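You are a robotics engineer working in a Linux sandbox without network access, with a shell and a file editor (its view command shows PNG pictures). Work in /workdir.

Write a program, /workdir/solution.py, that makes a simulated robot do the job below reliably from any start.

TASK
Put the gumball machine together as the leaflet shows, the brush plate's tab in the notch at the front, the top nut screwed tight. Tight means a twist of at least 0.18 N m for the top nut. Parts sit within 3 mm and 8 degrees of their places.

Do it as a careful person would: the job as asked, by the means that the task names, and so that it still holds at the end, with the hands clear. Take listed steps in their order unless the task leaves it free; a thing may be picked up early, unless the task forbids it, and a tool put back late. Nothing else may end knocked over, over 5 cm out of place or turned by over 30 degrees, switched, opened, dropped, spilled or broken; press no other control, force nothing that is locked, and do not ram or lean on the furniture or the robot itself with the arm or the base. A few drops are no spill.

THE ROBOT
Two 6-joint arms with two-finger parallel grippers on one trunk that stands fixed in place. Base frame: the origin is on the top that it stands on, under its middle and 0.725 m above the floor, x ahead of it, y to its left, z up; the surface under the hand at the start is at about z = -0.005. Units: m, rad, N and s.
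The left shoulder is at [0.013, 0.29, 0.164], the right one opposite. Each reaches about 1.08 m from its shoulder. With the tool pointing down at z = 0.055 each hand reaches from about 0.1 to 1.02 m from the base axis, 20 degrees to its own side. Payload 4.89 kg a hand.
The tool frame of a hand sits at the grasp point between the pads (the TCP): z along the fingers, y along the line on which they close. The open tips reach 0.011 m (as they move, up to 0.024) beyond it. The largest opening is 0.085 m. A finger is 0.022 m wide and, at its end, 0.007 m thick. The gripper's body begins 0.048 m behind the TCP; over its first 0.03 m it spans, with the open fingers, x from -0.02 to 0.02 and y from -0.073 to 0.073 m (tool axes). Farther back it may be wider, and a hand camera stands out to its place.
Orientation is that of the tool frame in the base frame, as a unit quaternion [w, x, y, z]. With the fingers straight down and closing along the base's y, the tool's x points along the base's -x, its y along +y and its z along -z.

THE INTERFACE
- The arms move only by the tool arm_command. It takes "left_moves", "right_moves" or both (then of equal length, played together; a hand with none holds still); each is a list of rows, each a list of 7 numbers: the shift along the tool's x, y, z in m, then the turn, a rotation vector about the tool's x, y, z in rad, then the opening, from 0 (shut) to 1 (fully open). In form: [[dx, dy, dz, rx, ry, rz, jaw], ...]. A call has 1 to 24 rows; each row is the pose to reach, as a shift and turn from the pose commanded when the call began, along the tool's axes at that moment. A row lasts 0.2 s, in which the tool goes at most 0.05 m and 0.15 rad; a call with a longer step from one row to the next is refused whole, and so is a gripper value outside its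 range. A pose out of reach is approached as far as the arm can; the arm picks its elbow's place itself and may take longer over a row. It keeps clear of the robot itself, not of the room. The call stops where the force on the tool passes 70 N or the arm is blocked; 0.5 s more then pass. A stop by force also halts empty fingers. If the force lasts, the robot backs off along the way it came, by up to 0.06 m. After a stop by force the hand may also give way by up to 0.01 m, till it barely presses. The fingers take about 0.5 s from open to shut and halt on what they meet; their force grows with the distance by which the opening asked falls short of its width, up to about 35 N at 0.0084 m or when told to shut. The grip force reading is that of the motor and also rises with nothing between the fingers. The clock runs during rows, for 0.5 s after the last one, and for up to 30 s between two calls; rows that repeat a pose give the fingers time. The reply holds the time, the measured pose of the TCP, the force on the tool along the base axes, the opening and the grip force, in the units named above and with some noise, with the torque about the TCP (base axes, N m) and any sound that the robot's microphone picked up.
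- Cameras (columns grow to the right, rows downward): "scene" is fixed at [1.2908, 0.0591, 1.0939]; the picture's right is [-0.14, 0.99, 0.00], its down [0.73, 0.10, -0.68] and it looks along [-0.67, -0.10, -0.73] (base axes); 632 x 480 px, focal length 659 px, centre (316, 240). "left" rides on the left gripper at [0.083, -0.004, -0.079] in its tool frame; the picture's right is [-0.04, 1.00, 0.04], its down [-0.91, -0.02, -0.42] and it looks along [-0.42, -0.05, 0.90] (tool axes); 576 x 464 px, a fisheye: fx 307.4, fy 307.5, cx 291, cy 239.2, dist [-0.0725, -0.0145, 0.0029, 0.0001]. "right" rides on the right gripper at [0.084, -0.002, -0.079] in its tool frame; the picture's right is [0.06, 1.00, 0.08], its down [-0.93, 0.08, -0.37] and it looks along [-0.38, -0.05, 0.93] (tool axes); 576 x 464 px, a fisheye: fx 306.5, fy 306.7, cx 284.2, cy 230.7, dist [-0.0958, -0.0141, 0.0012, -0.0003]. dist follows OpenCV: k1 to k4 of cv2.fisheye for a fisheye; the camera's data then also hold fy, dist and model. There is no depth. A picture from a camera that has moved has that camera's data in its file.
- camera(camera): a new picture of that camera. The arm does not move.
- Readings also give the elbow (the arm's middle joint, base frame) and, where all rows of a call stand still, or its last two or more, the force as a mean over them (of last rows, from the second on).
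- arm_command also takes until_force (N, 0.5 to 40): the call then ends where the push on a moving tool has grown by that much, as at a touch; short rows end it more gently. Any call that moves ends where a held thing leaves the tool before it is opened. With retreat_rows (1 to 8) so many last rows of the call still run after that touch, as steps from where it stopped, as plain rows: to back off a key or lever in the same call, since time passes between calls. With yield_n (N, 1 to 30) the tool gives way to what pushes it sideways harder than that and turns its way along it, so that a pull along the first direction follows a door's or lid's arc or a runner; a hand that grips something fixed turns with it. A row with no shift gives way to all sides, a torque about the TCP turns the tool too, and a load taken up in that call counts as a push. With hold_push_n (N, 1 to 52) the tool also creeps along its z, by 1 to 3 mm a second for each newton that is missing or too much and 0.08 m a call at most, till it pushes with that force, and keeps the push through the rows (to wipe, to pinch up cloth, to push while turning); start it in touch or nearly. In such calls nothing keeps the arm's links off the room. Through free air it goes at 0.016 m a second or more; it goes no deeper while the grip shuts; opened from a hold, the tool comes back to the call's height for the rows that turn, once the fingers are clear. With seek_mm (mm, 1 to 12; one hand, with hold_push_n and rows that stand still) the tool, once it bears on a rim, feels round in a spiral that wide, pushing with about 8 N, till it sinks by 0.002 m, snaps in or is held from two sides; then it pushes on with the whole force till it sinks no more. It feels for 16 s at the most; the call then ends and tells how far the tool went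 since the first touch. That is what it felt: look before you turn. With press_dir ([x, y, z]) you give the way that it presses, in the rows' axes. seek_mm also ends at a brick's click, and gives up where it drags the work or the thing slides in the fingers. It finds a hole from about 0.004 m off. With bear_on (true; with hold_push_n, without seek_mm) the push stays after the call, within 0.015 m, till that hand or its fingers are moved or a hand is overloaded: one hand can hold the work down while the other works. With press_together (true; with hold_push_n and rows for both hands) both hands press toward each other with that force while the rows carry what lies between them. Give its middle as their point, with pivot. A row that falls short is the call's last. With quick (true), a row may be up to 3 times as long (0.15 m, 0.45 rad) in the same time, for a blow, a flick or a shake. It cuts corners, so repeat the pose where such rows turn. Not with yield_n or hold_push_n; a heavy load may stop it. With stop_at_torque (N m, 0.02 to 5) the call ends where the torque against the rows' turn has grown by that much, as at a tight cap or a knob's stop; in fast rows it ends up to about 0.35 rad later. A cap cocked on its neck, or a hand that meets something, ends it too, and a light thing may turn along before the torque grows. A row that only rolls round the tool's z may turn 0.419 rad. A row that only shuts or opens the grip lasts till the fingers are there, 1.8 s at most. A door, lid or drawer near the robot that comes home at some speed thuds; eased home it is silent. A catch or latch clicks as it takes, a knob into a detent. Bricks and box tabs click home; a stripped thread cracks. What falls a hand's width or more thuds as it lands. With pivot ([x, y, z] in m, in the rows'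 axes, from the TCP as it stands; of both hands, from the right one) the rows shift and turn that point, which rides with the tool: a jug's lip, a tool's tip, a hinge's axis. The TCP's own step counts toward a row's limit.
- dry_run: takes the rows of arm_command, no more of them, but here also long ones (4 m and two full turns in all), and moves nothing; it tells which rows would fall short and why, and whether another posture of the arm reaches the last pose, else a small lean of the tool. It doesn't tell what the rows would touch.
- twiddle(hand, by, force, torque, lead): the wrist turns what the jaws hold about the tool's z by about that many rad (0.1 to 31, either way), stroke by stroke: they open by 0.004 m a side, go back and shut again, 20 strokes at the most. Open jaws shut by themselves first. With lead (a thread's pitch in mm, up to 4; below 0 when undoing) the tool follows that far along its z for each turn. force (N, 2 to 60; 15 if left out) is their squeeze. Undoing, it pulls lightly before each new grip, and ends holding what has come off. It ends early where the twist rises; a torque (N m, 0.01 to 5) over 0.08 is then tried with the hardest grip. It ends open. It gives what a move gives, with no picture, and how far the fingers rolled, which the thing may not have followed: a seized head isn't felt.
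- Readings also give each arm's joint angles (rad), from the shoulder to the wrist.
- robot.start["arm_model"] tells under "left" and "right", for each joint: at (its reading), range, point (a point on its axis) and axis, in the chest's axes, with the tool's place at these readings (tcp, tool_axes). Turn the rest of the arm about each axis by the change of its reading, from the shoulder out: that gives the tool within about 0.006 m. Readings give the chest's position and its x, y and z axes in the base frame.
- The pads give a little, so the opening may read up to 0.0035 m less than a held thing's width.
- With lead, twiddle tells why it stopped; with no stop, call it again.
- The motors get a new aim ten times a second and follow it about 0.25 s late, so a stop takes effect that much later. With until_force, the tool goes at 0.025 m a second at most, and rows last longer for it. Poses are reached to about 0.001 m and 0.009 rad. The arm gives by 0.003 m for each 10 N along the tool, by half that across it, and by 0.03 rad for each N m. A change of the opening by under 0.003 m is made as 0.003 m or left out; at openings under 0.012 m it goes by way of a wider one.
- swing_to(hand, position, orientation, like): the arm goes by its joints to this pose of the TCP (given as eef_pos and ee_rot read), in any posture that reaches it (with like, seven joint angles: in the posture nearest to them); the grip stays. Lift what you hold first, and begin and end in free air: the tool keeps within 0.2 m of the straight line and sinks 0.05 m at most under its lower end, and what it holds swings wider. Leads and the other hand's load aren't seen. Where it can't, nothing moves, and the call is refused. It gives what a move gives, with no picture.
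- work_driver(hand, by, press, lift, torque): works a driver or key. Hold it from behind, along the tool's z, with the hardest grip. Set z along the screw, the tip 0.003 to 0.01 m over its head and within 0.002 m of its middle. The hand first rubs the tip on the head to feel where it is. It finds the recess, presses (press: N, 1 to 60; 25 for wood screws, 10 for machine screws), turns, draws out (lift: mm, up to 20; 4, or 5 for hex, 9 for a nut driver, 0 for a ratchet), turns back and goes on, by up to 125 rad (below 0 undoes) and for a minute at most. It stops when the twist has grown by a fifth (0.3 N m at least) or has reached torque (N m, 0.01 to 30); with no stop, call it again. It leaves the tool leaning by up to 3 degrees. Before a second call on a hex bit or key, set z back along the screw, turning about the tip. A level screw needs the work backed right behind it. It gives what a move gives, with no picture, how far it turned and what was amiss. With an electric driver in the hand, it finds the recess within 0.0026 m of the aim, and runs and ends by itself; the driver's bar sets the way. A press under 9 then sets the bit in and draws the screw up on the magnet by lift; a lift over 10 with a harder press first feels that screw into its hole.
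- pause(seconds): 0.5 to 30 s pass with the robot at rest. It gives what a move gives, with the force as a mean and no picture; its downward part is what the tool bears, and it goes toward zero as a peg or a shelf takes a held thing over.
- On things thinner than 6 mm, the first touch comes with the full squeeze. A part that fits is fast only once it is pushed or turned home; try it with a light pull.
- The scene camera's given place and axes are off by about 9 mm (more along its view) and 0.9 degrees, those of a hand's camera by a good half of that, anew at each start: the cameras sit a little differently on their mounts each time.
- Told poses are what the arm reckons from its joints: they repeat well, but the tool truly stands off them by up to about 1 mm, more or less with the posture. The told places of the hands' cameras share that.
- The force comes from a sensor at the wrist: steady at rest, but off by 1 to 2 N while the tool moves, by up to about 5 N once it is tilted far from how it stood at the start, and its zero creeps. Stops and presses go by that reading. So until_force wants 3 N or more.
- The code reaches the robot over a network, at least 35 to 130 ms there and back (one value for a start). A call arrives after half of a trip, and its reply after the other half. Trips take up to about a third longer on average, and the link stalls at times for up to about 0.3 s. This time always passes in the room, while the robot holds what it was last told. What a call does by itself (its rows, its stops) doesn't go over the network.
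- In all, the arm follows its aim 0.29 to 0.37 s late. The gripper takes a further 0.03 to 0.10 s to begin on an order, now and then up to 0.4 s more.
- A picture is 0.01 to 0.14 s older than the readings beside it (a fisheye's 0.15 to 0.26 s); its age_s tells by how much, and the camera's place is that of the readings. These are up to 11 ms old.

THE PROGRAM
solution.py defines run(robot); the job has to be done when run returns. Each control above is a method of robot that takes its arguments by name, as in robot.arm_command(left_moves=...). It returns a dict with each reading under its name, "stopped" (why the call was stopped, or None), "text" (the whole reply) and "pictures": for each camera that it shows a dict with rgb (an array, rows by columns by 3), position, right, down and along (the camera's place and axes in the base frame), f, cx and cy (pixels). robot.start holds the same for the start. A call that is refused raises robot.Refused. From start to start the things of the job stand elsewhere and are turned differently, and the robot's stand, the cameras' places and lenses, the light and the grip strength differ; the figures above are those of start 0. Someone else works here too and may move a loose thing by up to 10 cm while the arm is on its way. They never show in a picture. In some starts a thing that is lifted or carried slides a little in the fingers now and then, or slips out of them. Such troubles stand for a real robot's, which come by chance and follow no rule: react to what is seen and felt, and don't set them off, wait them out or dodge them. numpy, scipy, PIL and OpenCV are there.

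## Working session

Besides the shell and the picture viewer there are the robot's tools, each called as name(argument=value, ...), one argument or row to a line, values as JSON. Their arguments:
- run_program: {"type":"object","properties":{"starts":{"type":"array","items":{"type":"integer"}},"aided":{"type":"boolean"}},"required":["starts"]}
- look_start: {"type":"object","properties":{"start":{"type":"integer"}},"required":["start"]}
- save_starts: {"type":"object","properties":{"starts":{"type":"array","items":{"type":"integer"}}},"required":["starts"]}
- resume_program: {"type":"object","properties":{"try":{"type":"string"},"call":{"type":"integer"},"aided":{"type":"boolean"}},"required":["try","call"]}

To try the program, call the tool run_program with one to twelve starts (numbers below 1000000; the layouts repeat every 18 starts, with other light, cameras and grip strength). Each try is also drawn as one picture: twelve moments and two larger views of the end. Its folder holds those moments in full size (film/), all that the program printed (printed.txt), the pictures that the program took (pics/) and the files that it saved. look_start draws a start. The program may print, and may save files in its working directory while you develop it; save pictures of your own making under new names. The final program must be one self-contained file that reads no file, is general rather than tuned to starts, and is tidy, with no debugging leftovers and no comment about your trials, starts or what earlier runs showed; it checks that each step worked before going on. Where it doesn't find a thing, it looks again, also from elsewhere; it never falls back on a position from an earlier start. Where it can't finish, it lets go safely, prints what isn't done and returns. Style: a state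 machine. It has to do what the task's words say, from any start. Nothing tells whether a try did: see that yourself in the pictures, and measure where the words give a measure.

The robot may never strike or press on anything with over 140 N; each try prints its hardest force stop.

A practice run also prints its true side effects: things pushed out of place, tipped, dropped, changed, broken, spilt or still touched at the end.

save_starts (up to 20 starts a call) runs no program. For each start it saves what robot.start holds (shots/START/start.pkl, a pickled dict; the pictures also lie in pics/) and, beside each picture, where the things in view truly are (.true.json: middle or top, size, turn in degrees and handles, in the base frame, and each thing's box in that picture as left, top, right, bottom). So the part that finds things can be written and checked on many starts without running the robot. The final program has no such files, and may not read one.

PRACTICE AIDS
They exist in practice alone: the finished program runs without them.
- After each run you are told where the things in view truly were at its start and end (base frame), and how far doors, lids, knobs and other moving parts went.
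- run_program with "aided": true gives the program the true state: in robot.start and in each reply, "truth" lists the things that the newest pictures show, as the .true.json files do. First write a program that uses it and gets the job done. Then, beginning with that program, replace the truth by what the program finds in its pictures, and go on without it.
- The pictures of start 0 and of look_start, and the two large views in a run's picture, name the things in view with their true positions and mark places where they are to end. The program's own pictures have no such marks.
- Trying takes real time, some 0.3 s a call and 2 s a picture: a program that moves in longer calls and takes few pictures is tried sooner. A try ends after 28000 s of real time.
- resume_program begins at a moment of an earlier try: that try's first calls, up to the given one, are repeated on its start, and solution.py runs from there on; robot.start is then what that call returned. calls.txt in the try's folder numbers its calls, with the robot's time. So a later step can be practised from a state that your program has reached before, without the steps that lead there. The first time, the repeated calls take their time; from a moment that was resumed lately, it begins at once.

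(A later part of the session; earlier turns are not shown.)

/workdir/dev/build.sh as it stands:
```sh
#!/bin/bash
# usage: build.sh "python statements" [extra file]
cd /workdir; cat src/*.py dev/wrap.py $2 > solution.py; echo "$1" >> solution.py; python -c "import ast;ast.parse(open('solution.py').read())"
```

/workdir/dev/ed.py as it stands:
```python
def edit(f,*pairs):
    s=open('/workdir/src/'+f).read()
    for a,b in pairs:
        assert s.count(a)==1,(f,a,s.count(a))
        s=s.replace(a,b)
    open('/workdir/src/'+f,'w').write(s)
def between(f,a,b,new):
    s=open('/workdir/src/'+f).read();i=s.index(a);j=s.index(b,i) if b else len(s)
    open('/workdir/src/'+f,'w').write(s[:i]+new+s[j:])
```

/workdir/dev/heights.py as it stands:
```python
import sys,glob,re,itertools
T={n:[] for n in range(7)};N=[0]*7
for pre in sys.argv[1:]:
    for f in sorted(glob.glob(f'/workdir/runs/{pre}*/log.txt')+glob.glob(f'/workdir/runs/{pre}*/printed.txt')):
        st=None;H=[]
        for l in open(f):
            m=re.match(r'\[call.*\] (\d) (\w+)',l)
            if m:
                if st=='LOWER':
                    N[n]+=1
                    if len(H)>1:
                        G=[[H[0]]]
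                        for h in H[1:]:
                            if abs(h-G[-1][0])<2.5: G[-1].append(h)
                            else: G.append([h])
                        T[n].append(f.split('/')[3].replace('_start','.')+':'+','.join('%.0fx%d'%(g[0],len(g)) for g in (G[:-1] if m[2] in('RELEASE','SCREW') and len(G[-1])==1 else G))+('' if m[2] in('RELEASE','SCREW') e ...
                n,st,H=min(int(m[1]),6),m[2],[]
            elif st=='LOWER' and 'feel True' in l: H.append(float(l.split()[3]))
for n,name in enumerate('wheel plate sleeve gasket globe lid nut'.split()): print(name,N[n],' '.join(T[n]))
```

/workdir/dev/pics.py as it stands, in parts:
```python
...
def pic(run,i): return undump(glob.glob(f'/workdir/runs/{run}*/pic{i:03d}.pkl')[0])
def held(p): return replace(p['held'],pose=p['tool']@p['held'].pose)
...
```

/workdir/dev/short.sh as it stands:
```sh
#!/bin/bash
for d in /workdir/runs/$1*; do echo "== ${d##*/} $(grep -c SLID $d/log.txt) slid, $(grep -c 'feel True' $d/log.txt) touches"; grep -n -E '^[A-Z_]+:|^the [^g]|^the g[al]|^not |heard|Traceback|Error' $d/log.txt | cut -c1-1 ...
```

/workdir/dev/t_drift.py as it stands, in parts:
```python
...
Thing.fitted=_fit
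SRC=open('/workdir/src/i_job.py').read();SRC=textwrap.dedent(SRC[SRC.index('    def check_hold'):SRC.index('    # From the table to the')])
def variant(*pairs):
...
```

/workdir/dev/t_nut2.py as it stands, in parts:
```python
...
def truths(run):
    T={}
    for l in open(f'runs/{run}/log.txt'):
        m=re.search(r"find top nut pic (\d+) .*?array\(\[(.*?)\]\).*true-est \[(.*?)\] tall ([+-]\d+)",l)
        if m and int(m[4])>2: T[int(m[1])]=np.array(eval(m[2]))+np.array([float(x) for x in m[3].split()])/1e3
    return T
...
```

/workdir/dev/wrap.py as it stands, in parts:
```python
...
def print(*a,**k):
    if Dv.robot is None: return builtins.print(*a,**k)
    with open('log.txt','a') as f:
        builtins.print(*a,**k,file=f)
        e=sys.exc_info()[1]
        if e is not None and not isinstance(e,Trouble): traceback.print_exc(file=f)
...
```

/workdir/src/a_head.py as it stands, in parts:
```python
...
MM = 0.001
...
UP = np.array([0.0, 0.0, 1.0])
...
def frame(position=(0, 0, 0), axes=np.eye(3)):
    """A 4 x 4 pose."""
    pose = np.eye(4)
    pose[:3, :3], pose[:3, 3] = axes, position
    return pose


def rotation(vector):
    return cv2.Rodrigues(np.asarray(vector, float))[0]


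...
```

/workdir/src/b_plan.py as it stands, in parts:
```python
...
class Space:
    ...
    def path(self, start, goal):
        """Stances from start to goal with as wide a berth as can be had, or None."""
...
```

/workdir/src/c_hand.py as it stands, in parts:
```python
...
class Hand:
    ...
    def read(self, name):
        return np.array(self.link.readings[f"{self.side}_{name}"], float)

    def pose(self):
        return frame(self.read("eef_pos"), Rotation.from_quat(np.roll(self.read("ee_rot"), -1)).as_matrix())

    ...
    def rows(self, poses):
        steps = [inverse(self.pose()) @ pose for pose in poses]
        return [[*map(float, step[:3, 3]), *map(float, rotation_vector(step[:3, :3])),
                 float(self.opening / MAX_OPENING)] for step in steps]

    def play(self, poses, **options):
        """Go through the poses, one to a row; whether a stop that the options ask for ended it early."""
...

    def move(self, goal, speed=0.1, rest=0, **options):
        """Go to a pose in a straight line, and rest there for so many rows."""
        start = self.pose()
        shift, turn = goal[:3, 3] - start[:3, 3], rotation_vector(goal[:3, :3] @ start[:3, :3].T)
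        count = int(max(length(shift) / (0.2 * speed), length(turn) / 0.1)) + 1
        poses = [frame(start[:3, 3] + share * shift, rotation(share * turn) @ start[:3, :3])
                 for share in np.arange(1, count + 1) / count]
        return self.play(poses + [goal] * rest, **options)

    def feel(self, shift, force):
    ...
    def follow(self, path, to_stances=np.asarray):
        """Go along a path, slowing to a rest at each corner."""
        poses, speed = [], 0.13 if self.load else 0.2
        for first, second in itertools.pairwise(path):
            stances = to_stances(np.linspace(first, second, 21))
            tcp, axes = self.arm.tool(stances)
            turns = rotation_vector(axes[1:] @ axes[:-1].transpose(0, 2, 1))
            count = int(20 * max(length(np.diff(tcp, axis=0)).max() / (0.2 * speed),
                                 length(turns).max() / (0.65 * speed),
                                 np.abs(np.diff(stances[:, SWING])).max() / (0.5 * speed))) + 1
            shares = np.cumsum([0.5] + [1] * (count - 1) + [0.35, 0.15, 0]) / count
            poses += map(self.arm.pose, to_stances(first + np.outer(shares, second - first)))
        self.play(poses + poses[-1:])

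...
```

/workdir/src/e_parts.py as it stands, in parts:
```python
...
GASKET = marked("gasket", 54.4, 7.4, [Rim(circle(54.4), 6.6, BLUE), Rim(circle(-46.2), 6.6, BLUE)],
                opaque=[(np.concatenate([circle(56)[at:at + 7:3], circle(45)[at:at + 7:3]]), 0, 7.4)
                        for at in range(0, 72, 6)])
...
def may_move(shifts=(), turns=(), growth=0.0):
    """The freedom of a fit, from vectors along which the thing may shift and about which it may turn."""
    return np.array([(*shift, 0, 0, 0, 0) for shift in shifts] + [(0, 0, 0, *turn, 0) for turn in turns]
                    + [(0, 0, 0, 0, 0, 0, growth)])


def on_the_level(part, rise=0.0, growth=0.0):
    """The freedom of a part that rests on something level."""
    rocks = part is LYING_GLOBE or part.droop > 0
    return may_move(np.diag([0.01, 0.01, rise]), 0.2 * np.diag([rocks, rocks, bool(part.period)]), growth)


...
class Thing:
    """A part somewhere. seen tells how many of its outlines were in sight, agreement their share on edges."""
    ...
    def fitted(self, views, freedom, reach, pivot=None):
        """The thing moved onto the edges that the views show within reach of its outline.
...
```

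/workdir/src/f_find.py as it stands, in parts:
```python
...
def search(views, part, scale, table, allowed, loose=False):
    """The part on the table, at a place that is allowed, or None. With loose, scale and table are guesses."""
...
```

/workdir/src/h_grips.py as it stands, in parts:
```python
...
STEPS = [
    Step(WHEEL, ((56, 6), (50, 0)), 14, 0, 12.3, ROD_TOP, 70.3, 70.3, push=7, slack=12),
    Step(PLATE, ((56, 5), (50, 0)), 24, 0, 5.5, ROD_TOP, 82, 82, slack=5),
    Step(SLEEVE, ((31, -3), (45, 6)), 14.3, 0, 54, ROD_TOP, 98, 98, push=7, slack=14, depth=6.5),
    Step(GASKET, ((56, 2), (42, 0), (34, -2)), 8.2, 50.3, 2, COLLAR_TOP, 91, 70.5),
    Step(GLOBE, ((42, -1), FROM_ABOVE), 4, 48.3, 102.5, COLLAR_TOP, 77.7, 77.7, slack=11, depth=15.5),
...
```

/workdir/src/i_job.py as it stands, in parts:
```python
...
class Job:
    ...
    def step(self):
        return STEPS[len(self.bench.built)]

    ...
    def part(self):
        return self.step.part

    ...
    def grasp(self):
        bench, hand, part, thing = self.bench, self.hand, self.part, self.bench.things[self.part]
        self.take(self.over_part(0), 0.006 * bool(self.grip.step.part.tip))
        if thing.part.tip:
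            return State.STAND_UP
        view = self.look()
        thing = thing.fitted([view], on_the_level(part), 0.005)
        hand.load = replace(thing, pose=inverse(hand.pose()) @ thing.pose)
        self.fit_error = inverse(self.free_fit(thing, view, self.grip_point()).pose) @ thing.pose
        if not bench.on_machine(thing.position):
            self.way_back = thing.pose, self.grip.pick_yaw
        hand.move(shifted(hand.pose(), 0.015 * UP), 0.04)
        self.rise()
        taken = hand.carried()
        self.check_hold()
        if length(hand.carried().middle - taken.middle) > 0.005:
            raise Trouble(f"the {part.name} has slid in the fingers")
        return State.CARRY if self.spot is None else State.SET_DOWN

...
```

```bash
cd /workdir && for d in runs/0{41,42,43,44,45,46,62,63,64,65,66,67,68,69,70,71,72,73,74,75,76,78}_*; do f=$d/log.txt; [ -f $f ] || f=$d/printed.txt; [ -f $f ] || continue; a=$(grep -A1 " 3 GRASP" $f | grep "fit gasket" | head -1 | sed 's/.*agree/agree/; s/seen [0-9.]*//; s/yaw 0.0//'); b=$(grep -A1 " 3 LOWER" $f | grep "true-est" | head -1 | sed 's/.*true-est//'); c=$(grep -c "gasket does not show" $f); [ -n "$a$b" -o "$c" != 0 ] && echo "${d##*/} $a | $b | $c"; done 2>/dev/null; cat dev/t_holds.py
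```

```text
041_start80 agree 0.81  shift [1.5 1.7 0. ]  true-est [ 0. -2.  1.] tall +2 |  [-0. -2.  1.] tall +1 | 0
041_start81 agree 0.73  shift [-0.4 -2.6  0. ]  true-est [2. 3. 1.] tall +2 |  [-1.  4.  2.] tall +4 | 0
041_start82 agree 0.93  shift [ 0.1 -0.3  0. ]  true-est [-0.  0.  2.] tall -0 |  [ 0. -0.  0.] tall +1 | 0
041_start84 agree 0.96  shift [-0.2  0.   0. ]  true-est [1. 1. 1.] tall +0 |  [ 0. -0.  2.] tall -1 | 0
041_start85 agree 0.96  shift [0.2 0.  0. ]  true-est [-0. -1.  0.] tall +1 |  [-0. -1. -0.] tall +1 | 0
041_start86 agree 0.77  shift [-0.3 -1.1  0. ]  true-est [-0.  2. -2.] tall -0 |  [-2.  1. -2.] tall +1 | 0
041_start87 agree 0.97  shift [0.2 0.1 0. ]  true-est [-1. -1.  1.] tall -0 |  [-0. -1. -0.] tall +2 | 0
041_start88 agree 0.93  shift [1.1 0.9 0. ]  true-est [-2. -2. -1.] tall +1 |  [-2. -1. -1.] tall +1 | 0
041_start89 agree 0.91  shift [ 1.4 -0.9  0. ]  true-est [-2.  0.  1.] tall +1 |  [-2. -1.  1.] tall +2 | 0
044_start150 agree 0.93  shift [ 0.6 -0.4  0. ]  true-est [-0. -0.  0.] tall +2 |  [-0. -1.  0.] tall +2 | 0
044_start151 agree 0.78  shift [ 0.1 -0.8  0. ]  true-est [-0. -0.  0.] tall -0 |  [ 0. -1.  0.] tall +2 | 0
044_start152 agree 0.92  shift [-0.2  0.5  0. ]  true-est [ 0. -0.  1.] tall +0 |  [ 1. -1.  1.] tall +1 | 0
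044_start154 agree 0.86  shift [ 0.2 -0.5  0. ]  true-est [-0. -1. -0.] tall -0 |  [ 1. -1. -0.] tall +3 | 0
044_start155 agree 0.98  shift [ 0.8 -0.4  0. ]  true-est [ 0. -1.  1.] tall -0 |  [ 0. -0.  2.] tall +1 | 0
044_start156 agree 0.80  shift [ 1.4 -0.8  0. ]  true-est [-2.  2.  2.] tall +1 |  [1. 2. 2.] tall +2 | 0
044_start157 agree 0.80  shift [0.7 1.  0. ]  true-est [-1. -2.  2.] tall +1 |  [ 0. -2.  2.] tall +3 | 0
044_start158 agree 0.91  shift [0.1 0.6 0. ]  true-est [-1. -0.  1.] tall -0 |  [-1. -1.  1.] tall +1 | 0
044_start159 agree 0.94  shift [-0.2  0.1  0. ]  true-est [ 0. -0. -1.] tall -0 |  [-0. -1. -1.] tall +1 | 0
044_start160 agree 0.73  shift [0.3 2.8 0. ]  true-est [ 1. -2.  2.] tall +2 |  [ 0. -1.  2.] tall +3 | 0
044_start161 agree 0.91  shift [ 0.1 -0.7  0. ]  true-est [ 0. -1.  0.] tall +1 |  [ 0. -1. -1.] tall +5 | 0
045_start162 agree 0.76  shift [-1.3 -2.   0. ]  true-est [1. 2. 3.] tall +0 |  [0. 3. 3.] tall +0 | 0
045_start163 agree 0.94  shift [0.8 0.8 0. ]  true-est [-1. -1. -1.] tall +1 |  [ 1. -2. -0.] tall +10 | 0
045_start164 agree 0.87  shift [-0.7 -0.7  0. ]  true-est [ 0. -0. -1.] tall -0 |  [ 0.  0. -1.] tall +2 | 0
045_start165 agree 0.88  shift [ 0.2 -0.   0. ]  true-est [-1. -0. -0.] tall +0 |  [ 1.  0. -0.] tall +2 | 0
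045_start166 agree 0.88  shift [0.1 0.  0. ]  true-est [-1.  1.  2.] tall +0 |  [-1.  1.  2.] tall +0 | 0
045_start167 agree 0.94  shift [0.1 0.  0. ]  true-est [ 1. -0.  2.] tall -0 |  [ 0. -0.  1.] tall +1 | 0
045_start180 agree 0.71  shift [-1.3 -1.2  0. ]  true-est [1. 1. 2.] tall -1 |  [0. 2. 2.] tall +1 | 0
045_start181 agree 0.94  shift [ 0.5 -0.2  0. ]  true-est [0. 0. 0.] tall +0 |  [-0. -0.  0.] tall +0 | 0
045_start182 agree 0.76  shift [-0.4 -0.7  0. ]  true-est [-0.  2. -1.] tall -0 |  [-1.  1. -1.] tall +2 | 0
045_start183 agree 0.80  shift [-0.6 -1.4  0. ]  true-est [-1.  1. -0.] tall +0 |  [-0.  1.  0.] tall +1 | 0
045_start184 agree 0.98  shift [0.1 0.3 0. ]  true-est [0. 1. 1.] tall +0 |  [ 1. -1.  1.] tall +8 | 0
045_start185 agree 0.95  shift [-0.1  0.1  0. ]  true-est [ 0.  0. -0.] tall -0 |  [-0. -0. -0.] tall +4 | 0
063_start302 agree 0.94  shift [-0.5 -0.7  0. ]  true-est [ 1.  1. -0.] tall -0 |  [0. 2. 0.] tall +8 | 0
063_start303 agree 0.81  shift [-1.1  0.7  0. ]  true-est [-0. -2. -1.] tall -0 |  [ 1. -2. -2.] tall +1 | 0
063_start310 agree 0.89  shift [-1.2  0.4  0. ]  true-est [ 1. -1. -2.] tall +0 |  [ 2. -1. -2.] tall +0 | 0
063_start313 agree 0.96  shift [ 0.3 -0.3  0. ]  true-est [-2. -0. -1.] tall -0 |  [-0.  0. -0.] tall +3 | 0
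064_start401 agree 0.82  shift [ 0.3 -0.3  0. ]  true-est [-2.  2. -2.] tall +1 |  [-2.  1. -2.] tall +1 | 0
064_start402 agree 0.87  shift [ 1.1 -1.2  0. ]  true-est [-1.  1.  2.] tall +2 |  [-1.  1.  1.] tall +9 | 0
064_start403 agree 0.96  shift [-0.8  0.4  0. ]  true-est [-0. -1. -0.] tall -0 |  [-0. -1.  1.] tall -0 | 0
064_start404 agree 0.93  shift [0.  0.3 0. ]  true-est [-2. -0. -1.] tall +0 |  | 0
064_start405 agree 0.72  shift [-0.7  1.7  0. ]  true-est [-1. -4. -4.] tall -0 |  [-3. -1. -4.] tall +1 | 0
064_start406 agree 0.95  shift [0.3 0.3 0. ]  true-est [-0. -2. -0.] tall -0 |  [ 1. -1.  1.] tall +6 | 0
064_start407 agree 0.97  shift [0.1 0.4 0. ]  true-est [-0. -1. -1.] tall -0 |  [ 1. -1. -1.] tall +1 | 0
064_start408 agree 0.97  shift [-0.2  0.3  0. ]  true-est [-1. -0.  2.] tall +1 |  [-1.  1.  2.] tall +3 | 0
064_start409 agree 0.74  shift [-0.7 -0.3  0. ]  true-est [ 2.  1. -2.] tall +1 |  [ 0.  2. -1.] tall +2 | 0
064_start410 agree 0.97  shift [-0.1  0.2  0. ]  true-est [-1.  1. -1.] tall -0 |  [-1.  1. -2.] tall +1 | 0
064_start411 agree 0.78  shift [-0.   0.8  0. ]  true-est [-0. -1. -1.] tall -0 |  [-0. -1. -1.] tall +1 | 0
064_start412 agree 0.94  shift [1.2 0.7 0. ]  true-est [-1.  0. -1.] tall +1 |  [ 0. -0. -2.] tall +1 | 0
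065_start404 agree 0.95  shift [0.4 0.3 0. ]  true-est [-1.  0. -1.] tall +0 |  [ 0.  1. -1.] tall +0 | 0
066_start500 agree 0.94  shift [0.1 0.  0. ]  true-est [-1.  0. -0.] tall -0 |  [-1. -0. -1.] tall +1 | 0
066_start501 agree 0.97  shift [-0.4  0.2  0. ]  true-est [ 0. -1. -1.] tall -0 |  [-0. -1. -1.] tall +10 | 0
066_start502 agree 0.88  shift [-0.7  0.6  0. ]  true-est [1. 0. 2.] tall +2 |  [ 2. -1.  2.] tall +3 | 0
066_start503 agree 0.90  shift [ 1.2 -1.1  0. ]  true-est [-1.  2.  2.] tall +1 |  [-2.  3.  1.] tall +9 | 0
066_start504 agree 0.96  shift [-1.   0.2  0. ]  true-est [ 0. -0.  1.] tall -1 |  [ 0. -1.  0.] tall +1 | 0
066_start505 agree 0.96  shift [0.4 0.2 0. ]  true-est [ 0. -0.  0.] tall +1 |  [-0. -1.  0.] tall +1 | 0
066_start506 agree 0.93  shift [-0.2 -0.4  0. ]  true-est [-0. -0.  0.] tall +1 |  [-0.  0.  0.] tall +1 | 0
066_start507 agree 0.91  shift [-0.2  0.1  0. ]  true-est [-0. -0.  0.] tall +0 |  [ 0. -1.  0.] tall +0 | 0
066_start509 agree 0.89  shift [-0.1 -0.6  0. ]  true-est [-2. -0. -1.] tall -0 |  [-1. -0. -0.] tall +1 | 0
066_start510 agree 0.89  shift [0.6 0.7 0. ]  true-est [-0. -2. -3.] tall +1 |  [ 1. -2. -3.] tall +1 | 0
066_start511 agree 0.86  shift [ 0.5 -0.4  0. ]  true-est [-2. -0. -1.] tall -0 |  [-1.  0.  0.] tall +3 | 0
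074_start620 agree 0.93  shift [ 0.4 -0.6  0. ]  true-est [ 1.  3. -0.] tall +1 |  [3. 1. 1.] tall +1 | 0
076_start612 agree 0.73  shift [-1.4 -1.6  0. ]  true-est [1. 2. 2.] tall +0 |  [0. 3. 2.] tall +1 | 0
076_start613 agree 0.92  shift [0.9 0.5 0. ]  true-est [-1.  1. -0.] tall +1 |  [-1.  0.  0.] tall +2 | 0
076_start615 agree 0.84  shift [-0.1 -0.2  0. ]  true-est [-0.  0.  1.] tall +0 |  [ 1. -1.  1.] tall +1 | 0
076_start620 agree 0.94  shift [ 0.5 -0.1  0. ]  true-est [ 1.  4. -1.] tall +0 |  [ 2.  2. -2.] tall +1 | 0
076_start621 agree 0.94  shift [0.2 0.2 0. ]  true-est [-0.  1. -0.] tall +1 |  [-1.  0.  0.] tall +1 | 0
076_start638 agree 0.78  shift [0.3 1.7 0. ]  true-est [-1. -2.  3.] tall +1 |  [ 0. -3.  4.] tall +3 | 0
078_start620 agree 0.94  shift [ 0.5 -0.5  0. ]  true-est [ 1.  3. -1.] tall +0 |  [ 3.  1. -0.] tall +0 | 0
078_start638 agree 0.68  shift [0.  2.1 0. ]  true-est [ 1. -2.  3.] tall +2 |  [ 1. -5.  4.] tall +3 | 1
078_start656 agree 0.88  shift [-0.   1.4  0. ]  true-est [ 0. -1.  1.] tall +1 |  [-0. -0. -1.] tall +7 | 0
078_start674 agree 0.62  shift [-0.   2.6  0. ]  true-est [ 1. -3.  3.] tall +2 |  [ 0. -5.  3.] tall +3 | 1
import sys;A=sys.argv[1:];sys.argv=['x']
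exec(open('/workdir/dev/pics.py').read())
import re
Thing.fitted=_fit
def sequences(pat):
    for d in sorted(glob.glob('/workdir/runs/'+pat)):
        run=os.path.basename(d);L=open(d+'/printed.txt').read().split('\n');seq=None
        for n,l in enumerate(L):
            m=re.match(r'\[call (\d+) .*\] \d (\w+)',l)
            if m and m[2]=='GRASP':
                if seq: yield seq
                seq=dict(run=run,pics=[],state=None,ref=None)
            elif m and seq and seq['state'] is None: seq['state']=int(m[1])
            m=re.match(r'    fit .* pic (\d+)',l)
            if m and seq and seq['ref'] is None and seq['state'] is None: seq['ref']=int(m[1])
            m=re.match(r'    (hold|SLID) pic (\d+)',l)
            if m and seq: seq['pics'].append(int(m[2]))
        if seq: yield seq
info={}
def trace(fr,ev,arg):
    if ev=='return' and fr.f_code.co_name=='check_hold': info.update(fr.f_locals)
def check(j,p,load):
    j.bench.link.readings=p['readings'];j.hand.load=load;v=p['view'];v.balls=v.balls[:0];v.clear=v.unblocked();j.look=lambda:v
    fits=[]
    def f(s,*a,**k):
        r=_fit(s,*a,**k);fits.append((sys._getframe(1).f_code.co_name,r.agreement));return r
    Thing.fitted=f
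    try: _ch(j);ok=True
    except Trouble: ok=False
    Thing.fitted=_fit
    own=[a for w,a in fits if w=='check_hold']
    return ok,own[0],max(a for w,a in fits if w=='free_fit'),len(own)>1
def err(j,l0):
    T=j.hand.pose();a,b=j.hand.carried(),replace(l0,pose=T@l0.pose);d=(a.position-b.position)*1e3
    return '%.1f,%.0f,%.0f°'%(length(d[:2]),d[2],tilt_of(inverse(b.pose)@a.pose)/DEG)
if A:
  rng=np.random.default_rng(0)
  for s in sequences(A[0]):
    if not s['pics'] or s['ref'] is None or s['state'] is None: continue
    j=state(s['run'],s['state']);Dv.job=j
    if len(A)>2 and A[2] not in j.part.name: continue
    l0=pic(s['run'],s['pics'][0])['held'];p=pic(s['run'],s['ref']);j.bench.link.readings=p['readings'];j.hand.load=l0
    j.fit_error=inverse(j.free_fit(j.hand.carried(),p['view'],j.pinch()).pose)@j.hand.carried().pose
    out=[];load=l0
    for n,i in enumerate(s['pics'][:5]):
        p=pic(s['run'],i)
        if A[1]=='slide' and n:
            j.bench.link.readings=p['readings'];j.hand.load=l0;T=j.hand.pose();dz,tw=rng.uniform(2,12),rng.choice([0,rng.uniform(-10,10)])
            load=replace(l0,pose=inverse(T)@shifted(turned(T@l0.pose,tw*DEG*T[:3,1],j.pinch()),dz*MM*UP));out.append('(%.0f %.0f°)'%(dz,tw))
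        ok,kept,free,took=check(j,p,load);load=j.hand.load
        out.append('%d:%.2f/%.2f%s%s %s |'%(i,kept,free,'*'*took,'' if ok else ' BAD',err(j,l0)))
        if not n: l0=load
    print(s['run'][1:],j.part.name[-6:],j.grip.hold[0],*out,flush=True)
```

```bash
cd /workdir && cat > dev/t_gask.py <<'E'
import sys;A=sys.argv[1:];sys.argv=['x']
exec(open('/workdir/dev/pics.py').read())
import re
Thing.fitted=_fit
N=int(A[0]);step=STEPS[N];part=step.part;rows=[]
for d in sorted(glob.glob('/workdir/runs/0[4-9]*')):
    f=d+'/log.txt' if os.path.exists(d+'/log.txt') else d+'/printed.txt'
    if not os.path.exists(f): continue
    m=re.search(r' %d GRASP\n    fit %s pic (\d+).*shift (\[.*?\]).*true-est (\[.*?\])'%(N,part.name),open(f).read())
    if not m: continue
    try: p=pic(os.path.basename(d),int(m[1]))
    except Exception as e: continue
    v=p['view'];t=held(p);T=p['tool'];side=p['grip']['side'];out=[]
    num=lambda s:np.array(s.strip('[]').split(),float)*MM
    true=t.position+num(m[2])+num(m[3]);across=T[:3,1]*side;ahead=np.cross(T[:3,1],UP)
    for fr in (on_the_level(part),on_the_level(part,0.002),on_the_level(part,0,0.02),may_move(np.diag([.01,.01,.002]),[0.02*ahead])):
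        r=t.fitted([v],fr,0.005)
        out+=[r.agreement*10,((T[:3,3]-r.position)@across/MM-step.aside*t.scale),(r.position-true)@ahead/MM,(r.position-t.position)[2]/MM]
    rows.append(out);print(os.path.basename(d).replace('start',''),p['grip']['hold'][0],' '.join(('| %.0f' if i%4==0 else '%+.1f')%x for i,x in enumerate(out)),'truez %+.0f'%((true-t.position)[2]/MM)) if abs(out[1])>1.7 or len(A)>1 else 0
R=np.array(rows);print(len(R));print(R.mean(0).round(2).reshape(-1,4));print(R.std(0).round(2).reshape(-1,4));print(np.abs(R-R.mean(0)).max(0).round(2).reshape(-1,4))
E
python dev/t_gask.py 3; python dev/t_gask.py 4; python dev/heights.py 06 07 2>/dev/null | head -0; for f in runs/0[4-7]*/log.txt runs/04*/printed.txt; do grep -A40 " 3 LOWER" $f | sed '/RELEASE/q' | grep "feel True" | awk '{printf "%s ", $4} END {printf "| "}'; done
```

```text
041_80 56 | 8 +1.7 -0.0 +0.0 | 9 +0.4 +1.4 +2.1 | 9 +1.1 +0.8 +0.0 | 9 +0.2 +1.4 +2.0 truez +1
041_81 56 | 7 +2.7 -2.0 +0.0 | 10 +0.8 -0.3 +2.5 | 10 +1.9 -0.8 +0.0 | 10 +0.7 -0.5 +2.0 truez +1
048_221 56 | 7 -2.3 +1.8 +0.0 | 9 -0.3 +0.1 -2.7 | 9 -1.3 +0.9 +0.0 | 9 +0.0 +0.1 -2.7 truez -3
064_405 56 | 7 -1.8 +2.8 +0.0 | 10 -0.3 +1.3 -2.1 | 10 -1.2 +1.9 +0.0 | 9 -0.3 +1.3 -1.9 truez -4
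078_638 56 | 7 +2.1 -1.0 +0.0 | 9 -0.1 +1.1 +3.1 | 9 +1.3 +0.4 +0.0 | 9 -0.1 +0.9 +2.7 truez +3
078_674 56 | 6 +2.4 -1.0 +0.0 | 9 +0.4 +1.4 +3.1 | 9 +1.5 +0.5 +0.0 | 9 +0.1 +1.2 +2.8 truez +3
83
[[8.73 0.15 0.31 0.  ]
 [9.22 0.02 0.42 0.2 ]
 [9.22 0.1  0.4  0.  ]
 [9.26 0.02 0.4  0.16]]
[[1.02 0.87 1.14 0.  ]
 [0.72 0.39 0.96 1.15]
 [0.72 0.61 0.96 0.  ]
 [0.71 0.4  0.95 1.08]]
[[5.34 2.54 2.58 0.  ]
 [5.42 1.3  2.37 2.94]
 [5.42 1.82 2.44 0.  ]
 [5.46 1.47 2.13 2.82]]
041_82 42 | 4 +4.4 -2.0 +0.0 | 5 +3.1 -0.6 +2.1 | 5 +3.6 -0.6 +0.0 | 5 +5.3 -0.5 +3.0 truez +4
041_84 42 | 4 +2.6 -0.6 +0.0 | 5 +2.1 -0.1 +1.0 | 5 +2.2 -0.1 +0.0 | 7 +5.0 -0.1 +1.8 truez +3
044_151 42 | 5 +1.9 +0.9 +0.0 | 5 +1.3 +1.3 +1.0 | 5 +1.5 +1.3 +0.0 | 7 +3.2 +1.6 +1.6 truez +2
044_161 42 | 5 +1.8 -0.9 +0.0 | 5 +1.5 -0.7 +0.6 | 5 +1.6 -0.7 +0.0 | 7 +3.4 -0.3 +1.3 truez +1
045_162 42 | 5 +3.4 -0.5 +0.0 | 5 +2.6 +0.3 +1.7 | 5 +3.0 +0.4 +0.0 | 6 +4.1 +0.6 +2.5 truez +5
045_166 42 | 4 +4.0 -2.2 +0.0 | 5 +3.1 -1.0 +2.4 | 5 +3.6 -1.0 +0.0 | 8 +7.0 -0.4 +4.2 truez +5
045_167 42 | 5 +3.7 +0.0 +0.0 | 5 +3.5 +0.2 +0.5 | 5 +3.6 +0.2 +0.0 | 7 +6.5 +0.5 +2.2 truez +4
045_184 42 | 4 +3.3 -1.3 +0.0 | 4 +2.6 -0.6 +1.3 | 4 +2.9 -0.6 +0.0 | 6 +4.8 -0.3 +2.3 truez +3
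076_615 42 | 5 +1.9 -0.6 +0.0 | 5 +1.9 -0.6 -0.1 | 5 +1.8 -0.6 +0.0 | 6 +2.9 -0.4 +0.3 truez +1
078_638 42 | 3 +1.8 +0.5 +0.0 | 4 +1.6 +1.0 +1.0 | 4 +1.8 +1.1 +0.0 | 5 +3.2 +1.8 +2.7 truez +3
68
[[ 5.2   0.82 -0.14  0.  ]
 [ 5.35  0.75 -0.05  0.17]
 [ 5.35  0.78 -0.05  0.  ]
 [ 6.35  2.01  0.12  0.61]]
[[0.9  1.13 1.25 0.  ]
 [0.88 0.84 1.1  0.89]
 [0.88 0.95 1.1  0.  ]
 [0.97 1.4  1.12 1.1 ]]
[[2.25 3.59 3.94 0.  ]
 [2.42 2.78 3.81 2.26]
 [2.37 2.83 3.8  0.  ]
 [3.49 5.02 3.78 3.58]]
| | 91.3 | 91.3 | 91.9 | | 92.4 | 91.3 | 93.1 | 91.5 | 86.2 86.0 0.1 90.0 | 91.9 | | | | | | | | | 91.0 | 91.5 | 91.7 | | 88.3 | 92.1 | 93.1 | 89.2 | 91.9 | 90.4 | 88.0 | 91.0 | 92.5 | 90.7 | 89.2 | 89.1 | 92.4 | 92.7 | 92.6 | 91.6 | 90.3 | 91.1 | 91.9 | 88.1 | 88.7 | | | | | | | | | | | | | | | | | | | | | | | | | | | | | 88.9 | 91.3 | 89.8 | 88.9 | 89.7 | 91.6 | 90.7 | | 90.1 | 85.0 | 90.2 | 91.4 | 89.6 | 90.5 | 89.7 | 87.3 | 90.4 | 91.6 | 87.1 | 89.5 | 91.6 | 92.1 | 91.8 | 91.6 | 90.7 | | 90.6 | 91.6 | 87.0 | | | | | | | | | | | | 90.4 | | 92.5 | 91.0 | 91.1 | 90.4 | 91.0 | 89.8 | | 90.3 | 89.4 | 89.9 | 89.5 | | | | | | | | | | | | | | | | | | | | | | | | | | | | | | | | | | | | | | | | | | | | | | | | | | | | | | | | | | | | | | | | | | | | | | | | | 
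```

```bash
cd /workdir && python - <<'E'
exec(open('/workdir/dev/ed.py').read())
edit('i_job.py',("thing = thing.fitted([view], on_the_level(part), 0.005)","thing = thing.fitted([view], on_the_level(part, growth=0.02 * (part is GASKET)), 0.005)"))
edit('c_hand.py',('''    def move(self, goal, speed=0.1, rest=0, **options):
        """Go to a pose in a straight line, and rest there for so many rows."""
        start = self.pose()
''','''    def line_to(self, goal, speed=0.1):
        start = self.pose()
'''),('''        poses = [frame(start[:3, 3] + share * shift, rotation(share * turn) @ start[:3, :3])
                 for share in np.arange(1, count + 1) / count]
        return self.play(poses + [goal] * rest, **options)
''','''        return [frame(start[:3, 3] + share * shift, rotation(share * turn) @ start[:3, :3])
                for share in np.arange(1, count + 1) / count]

    def move(self, goal, speed=0.1, rest=0, **options):
        """Go to a pose in a straight line, and rest there for so many rows."""
        return self.play(self.line_to(goal, speed) + [goal] * rest, **options)
'''),('''        """Go along a path, slowing to a rest at each corner."""
        poses, speed = [], 0.13 if self.load else 0.2
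''','''        """Go along a path, slowing to a rest at each corner; a hand that is rolled aside is first set straight."""
        poses, speed = self.line_to(self.arm.pose(to_stances(np.array(path))[0])), 0.13 if self.load else 0.2
'''))
E
dev/short.sh 078; grep -h "SLID" runs/078_start638/log.txt | cut -c1-150
```

```text
== 078_start620 1 slid, 50 touches
160:CARRY: the lid slipped out of the fingers
== 078_start638 2 slid, 52 touches
119:INSPECT: the gasket does not show in its place
== 078_start656 5 slid, 14 touches
== 078_start674 2 slid, 19 touches
124:INSPECT: the gasket does not show in its place
141:SEEK: no place to look from
144:SEEK: no place to look from
147:SEEK: no place to look from
150:SEEK: no place to look from
152:not fitted: gasket, globe, lid, top nut
    SLID pic 68 agree 0.71 free 0.88 slide [ 1.3 -0.4  1.5] turn [0.1 1.6 0.1] true-est [0. 0. 2.] tall +37
    SLID pic 122 agree 0.72 free 0.72 slide [ 5.5 -0.  -5.2] turn [-0.3  2.8 -0. ] true-est [ 1.  1. -3.] tall -0
```

```bash
cd /workdir && dev/build.sh "Dv.resume=('078_start674',275);Dv.stop=(4,'CHOOSE')"
```

```text
(no output)
```

resume_program(
  try="078_start674",
  call=275,
  aided=true,
)

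```text
start 674: the program ran to its end; ended at 765 s after 81 calls; force stops 0; side effects: none; picture: runs/079_start674/film.png
truly, at the start (base frame, m): candy wheel middle [0.16, 0.651, 0.004], turned -121.0 degrees; brush plate middle [0.198, 0.315, -0.001], turned -176.0 degrees; rod sleeve middle [0.257, 0.852, 0.031], turned -130.0 degrees; gasket middle [0.159, 0.846, -0.006], turned -106.0 degrees; globe middle [0.158, 0.148, 0.049], turned -172.0 degrees; gumball machine lid middle [0.34, 0.686, 0.006], turned 154.0 degrees; top nut middle [0.342, 0.241, 0.002], turned 68.0 degrees; thumb nut middle [0.404, -0.049, 0.004], turned 157.0 degrees; thumb nut middle [0.415, -0.099, 0.004], turned -180.0 degrees; scrap tray middle [0.241, -0.058, 0.004], turned -83.0 degrees; gumball machine base middle [0.258, 0.476, 0.107], turned -112.0 degrees; thumb nut middle [0.406, -0.164, 0.004], turned 179.0 degrees
truly, at the end (base frame, m): candy wheel middle [0.269, 0.474, 0.077], turned -114.0 degrees; brush plate middle [0.255, 0.48, 0.083], turned -114.0 degrees; rod sleeve middle [0.268, 0.474, 0.133], turned 154.0 degrees; gasket middle [0.269, 0.474, 0.067], turned -28.0 degrees; globe middle [0.158, 0.148, 0.049], turned -172.0 degrees; gumball machine lid middle [0.34, 0.686, 0.006], turned 154.0 degrees; top nut middle [0.342, 0.241, 0.002], turned 68.0 degrees; gumball machine base middle [0.263, 0.477, 0.107], turned -114.0 degrees
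```

```bash
cd /workdir && cut -c1-150 runs/079*/log.txt; dev/build.sh ""
```

```text
[call 275 t 587 real 0] 3 SEEK
    fit base pic 71 agree 0.70 seen 1.67 shift [ 4.4 -1.2  0.7] yaw -2.0 true-est [-1.  0.  0.] tall -1 yaw -0
    find gasket pic 71 False
    find gasket pic 71 False
    find gasket pic 72 ('0.99', 0.0, array([ 0.472 ,  0.3603, -0.0079]), array([0., 0., 1.]), 'true-est [-1.  1.  2.] tall +0')
    find gasket pic 74 ('0.86', 0.0, array([ 0.472 ,  0.361 , -0.0079]), array([0., 0., 1.]), 'true-est [-1.  0.  2.] tall +0')
[call 286 t 613 real 28] 3 CHOOSE
    grip left (56, 2) 1 yaws 307 412 room 43 
[call 286 t 613 real 28] 3 SIGHT
    fit base pic 77 agree 0.69 seen 1.50 shift [0.6 1.3 0.5] yaw 0.2 true-est [-2. -1.  1.] tall -1 yaw -0
[call 293 t 626 real 41] 3 APPROACH
    fit gasket pic 78 agree 0.97 seen 0.60 shift [-0.3 -1.   0. ] yaw 0.0 true-est [-1.  1.  2.] tall +0
    fit gasket pic 79 agree 0.95 seen 0.63 shift [-0.2  0.2  0. ] yaw 0.0 true-est [-1.  1.  2.] tall +0
[call 298 t 636 real 49] 3 GRASP
    fit gasket pic 80 agree 0.93 seen 0.62 shift [-0.4 -0.7  0. ] yaw 0.0 true-est [-0.  1.  2.] tall +0
    hold pic 81 agree 0.88 free 0.89 slide [0.  0.3 0. ] turn [ 0. -0.  0.] true-est [-0.  1.  2.] tall +0
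[call 306 t 645 real 58] 3 CARRY
    route [[0.47, 0.36, 0.03, -0.92], [0.42, 0.39, 0.03, -0.0], [0.42, 0.39, 0.25, -0.0], [0.27, 0.48, 0.25, 0.92]]
[call 308 t 656 real 72] 3 AIM
    hold pic 82 agree 0.64 free 0.72 slide [ 0.2 -0.2  0.4] turn [ 0.  0. -0.] true-est [-2. -0.  2.] tall +0
    fit base pic 82 agree 0.00 seen 0.00 shift [0. 0. 0.] yaw 0.0 true-est [-2. -1.  1.] tall -1 yaw -0
    hold pic 83 agree 0.66 free 0.73 slide [-0.   0.2 -0. ] turn [-0.  0. -0.] true-est [-2. -0.  2.] tall +0
[call 311 t 658 real 76] 3 LOWER
    hold pic 84 agree 0.77 free 0.82 slide [-0.1 -0.4 -0.1] turn [-0. -0. -0.] true-est [-2. -0.  1.] tall +0
    feel True h 92.2 df [ 0.3 -0.2  0.9]
[call 316 t 669 real 89] 3 RELEASE
[call 319 t 674 real 95] 3 PRESS
    feel False h 89.9 df [ 0.  -0.8  1. ]
    feel False h 81.2 df [-2.6  0.6  5.2]
    feel True h 81.4 df [-0.3 -0.9  1.6]
    feel True h 80.5 df [0.3 1.4 1.6]
    feel True h 81.2 df [-0.8  0.6  2.2]
    feel True h 80.6 df [1.  1.3 1.2]
    feel True h 81.2 df [-1.6  0.2  2.5]
[call 350 t 758 real 184] 3 INSPECT
    fit base pic 87 agree 0.75 seen 2.08 shift [0.  0.4 1.2] yaw -0.1 true-est [-1. -1. -0.] tall -1 yaw -0
    sits True gasket pic 87 agree 0.97 seen 3.0 off [ 0.5 -0.9  2.4] tilt 1.9 yaw 0.0 true-est [-1. -2.  2.] tall -1
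[call 356 t 765 real 192] 3 NEXT
[call 356 t 765 real 192] 4 CHOOSE
```

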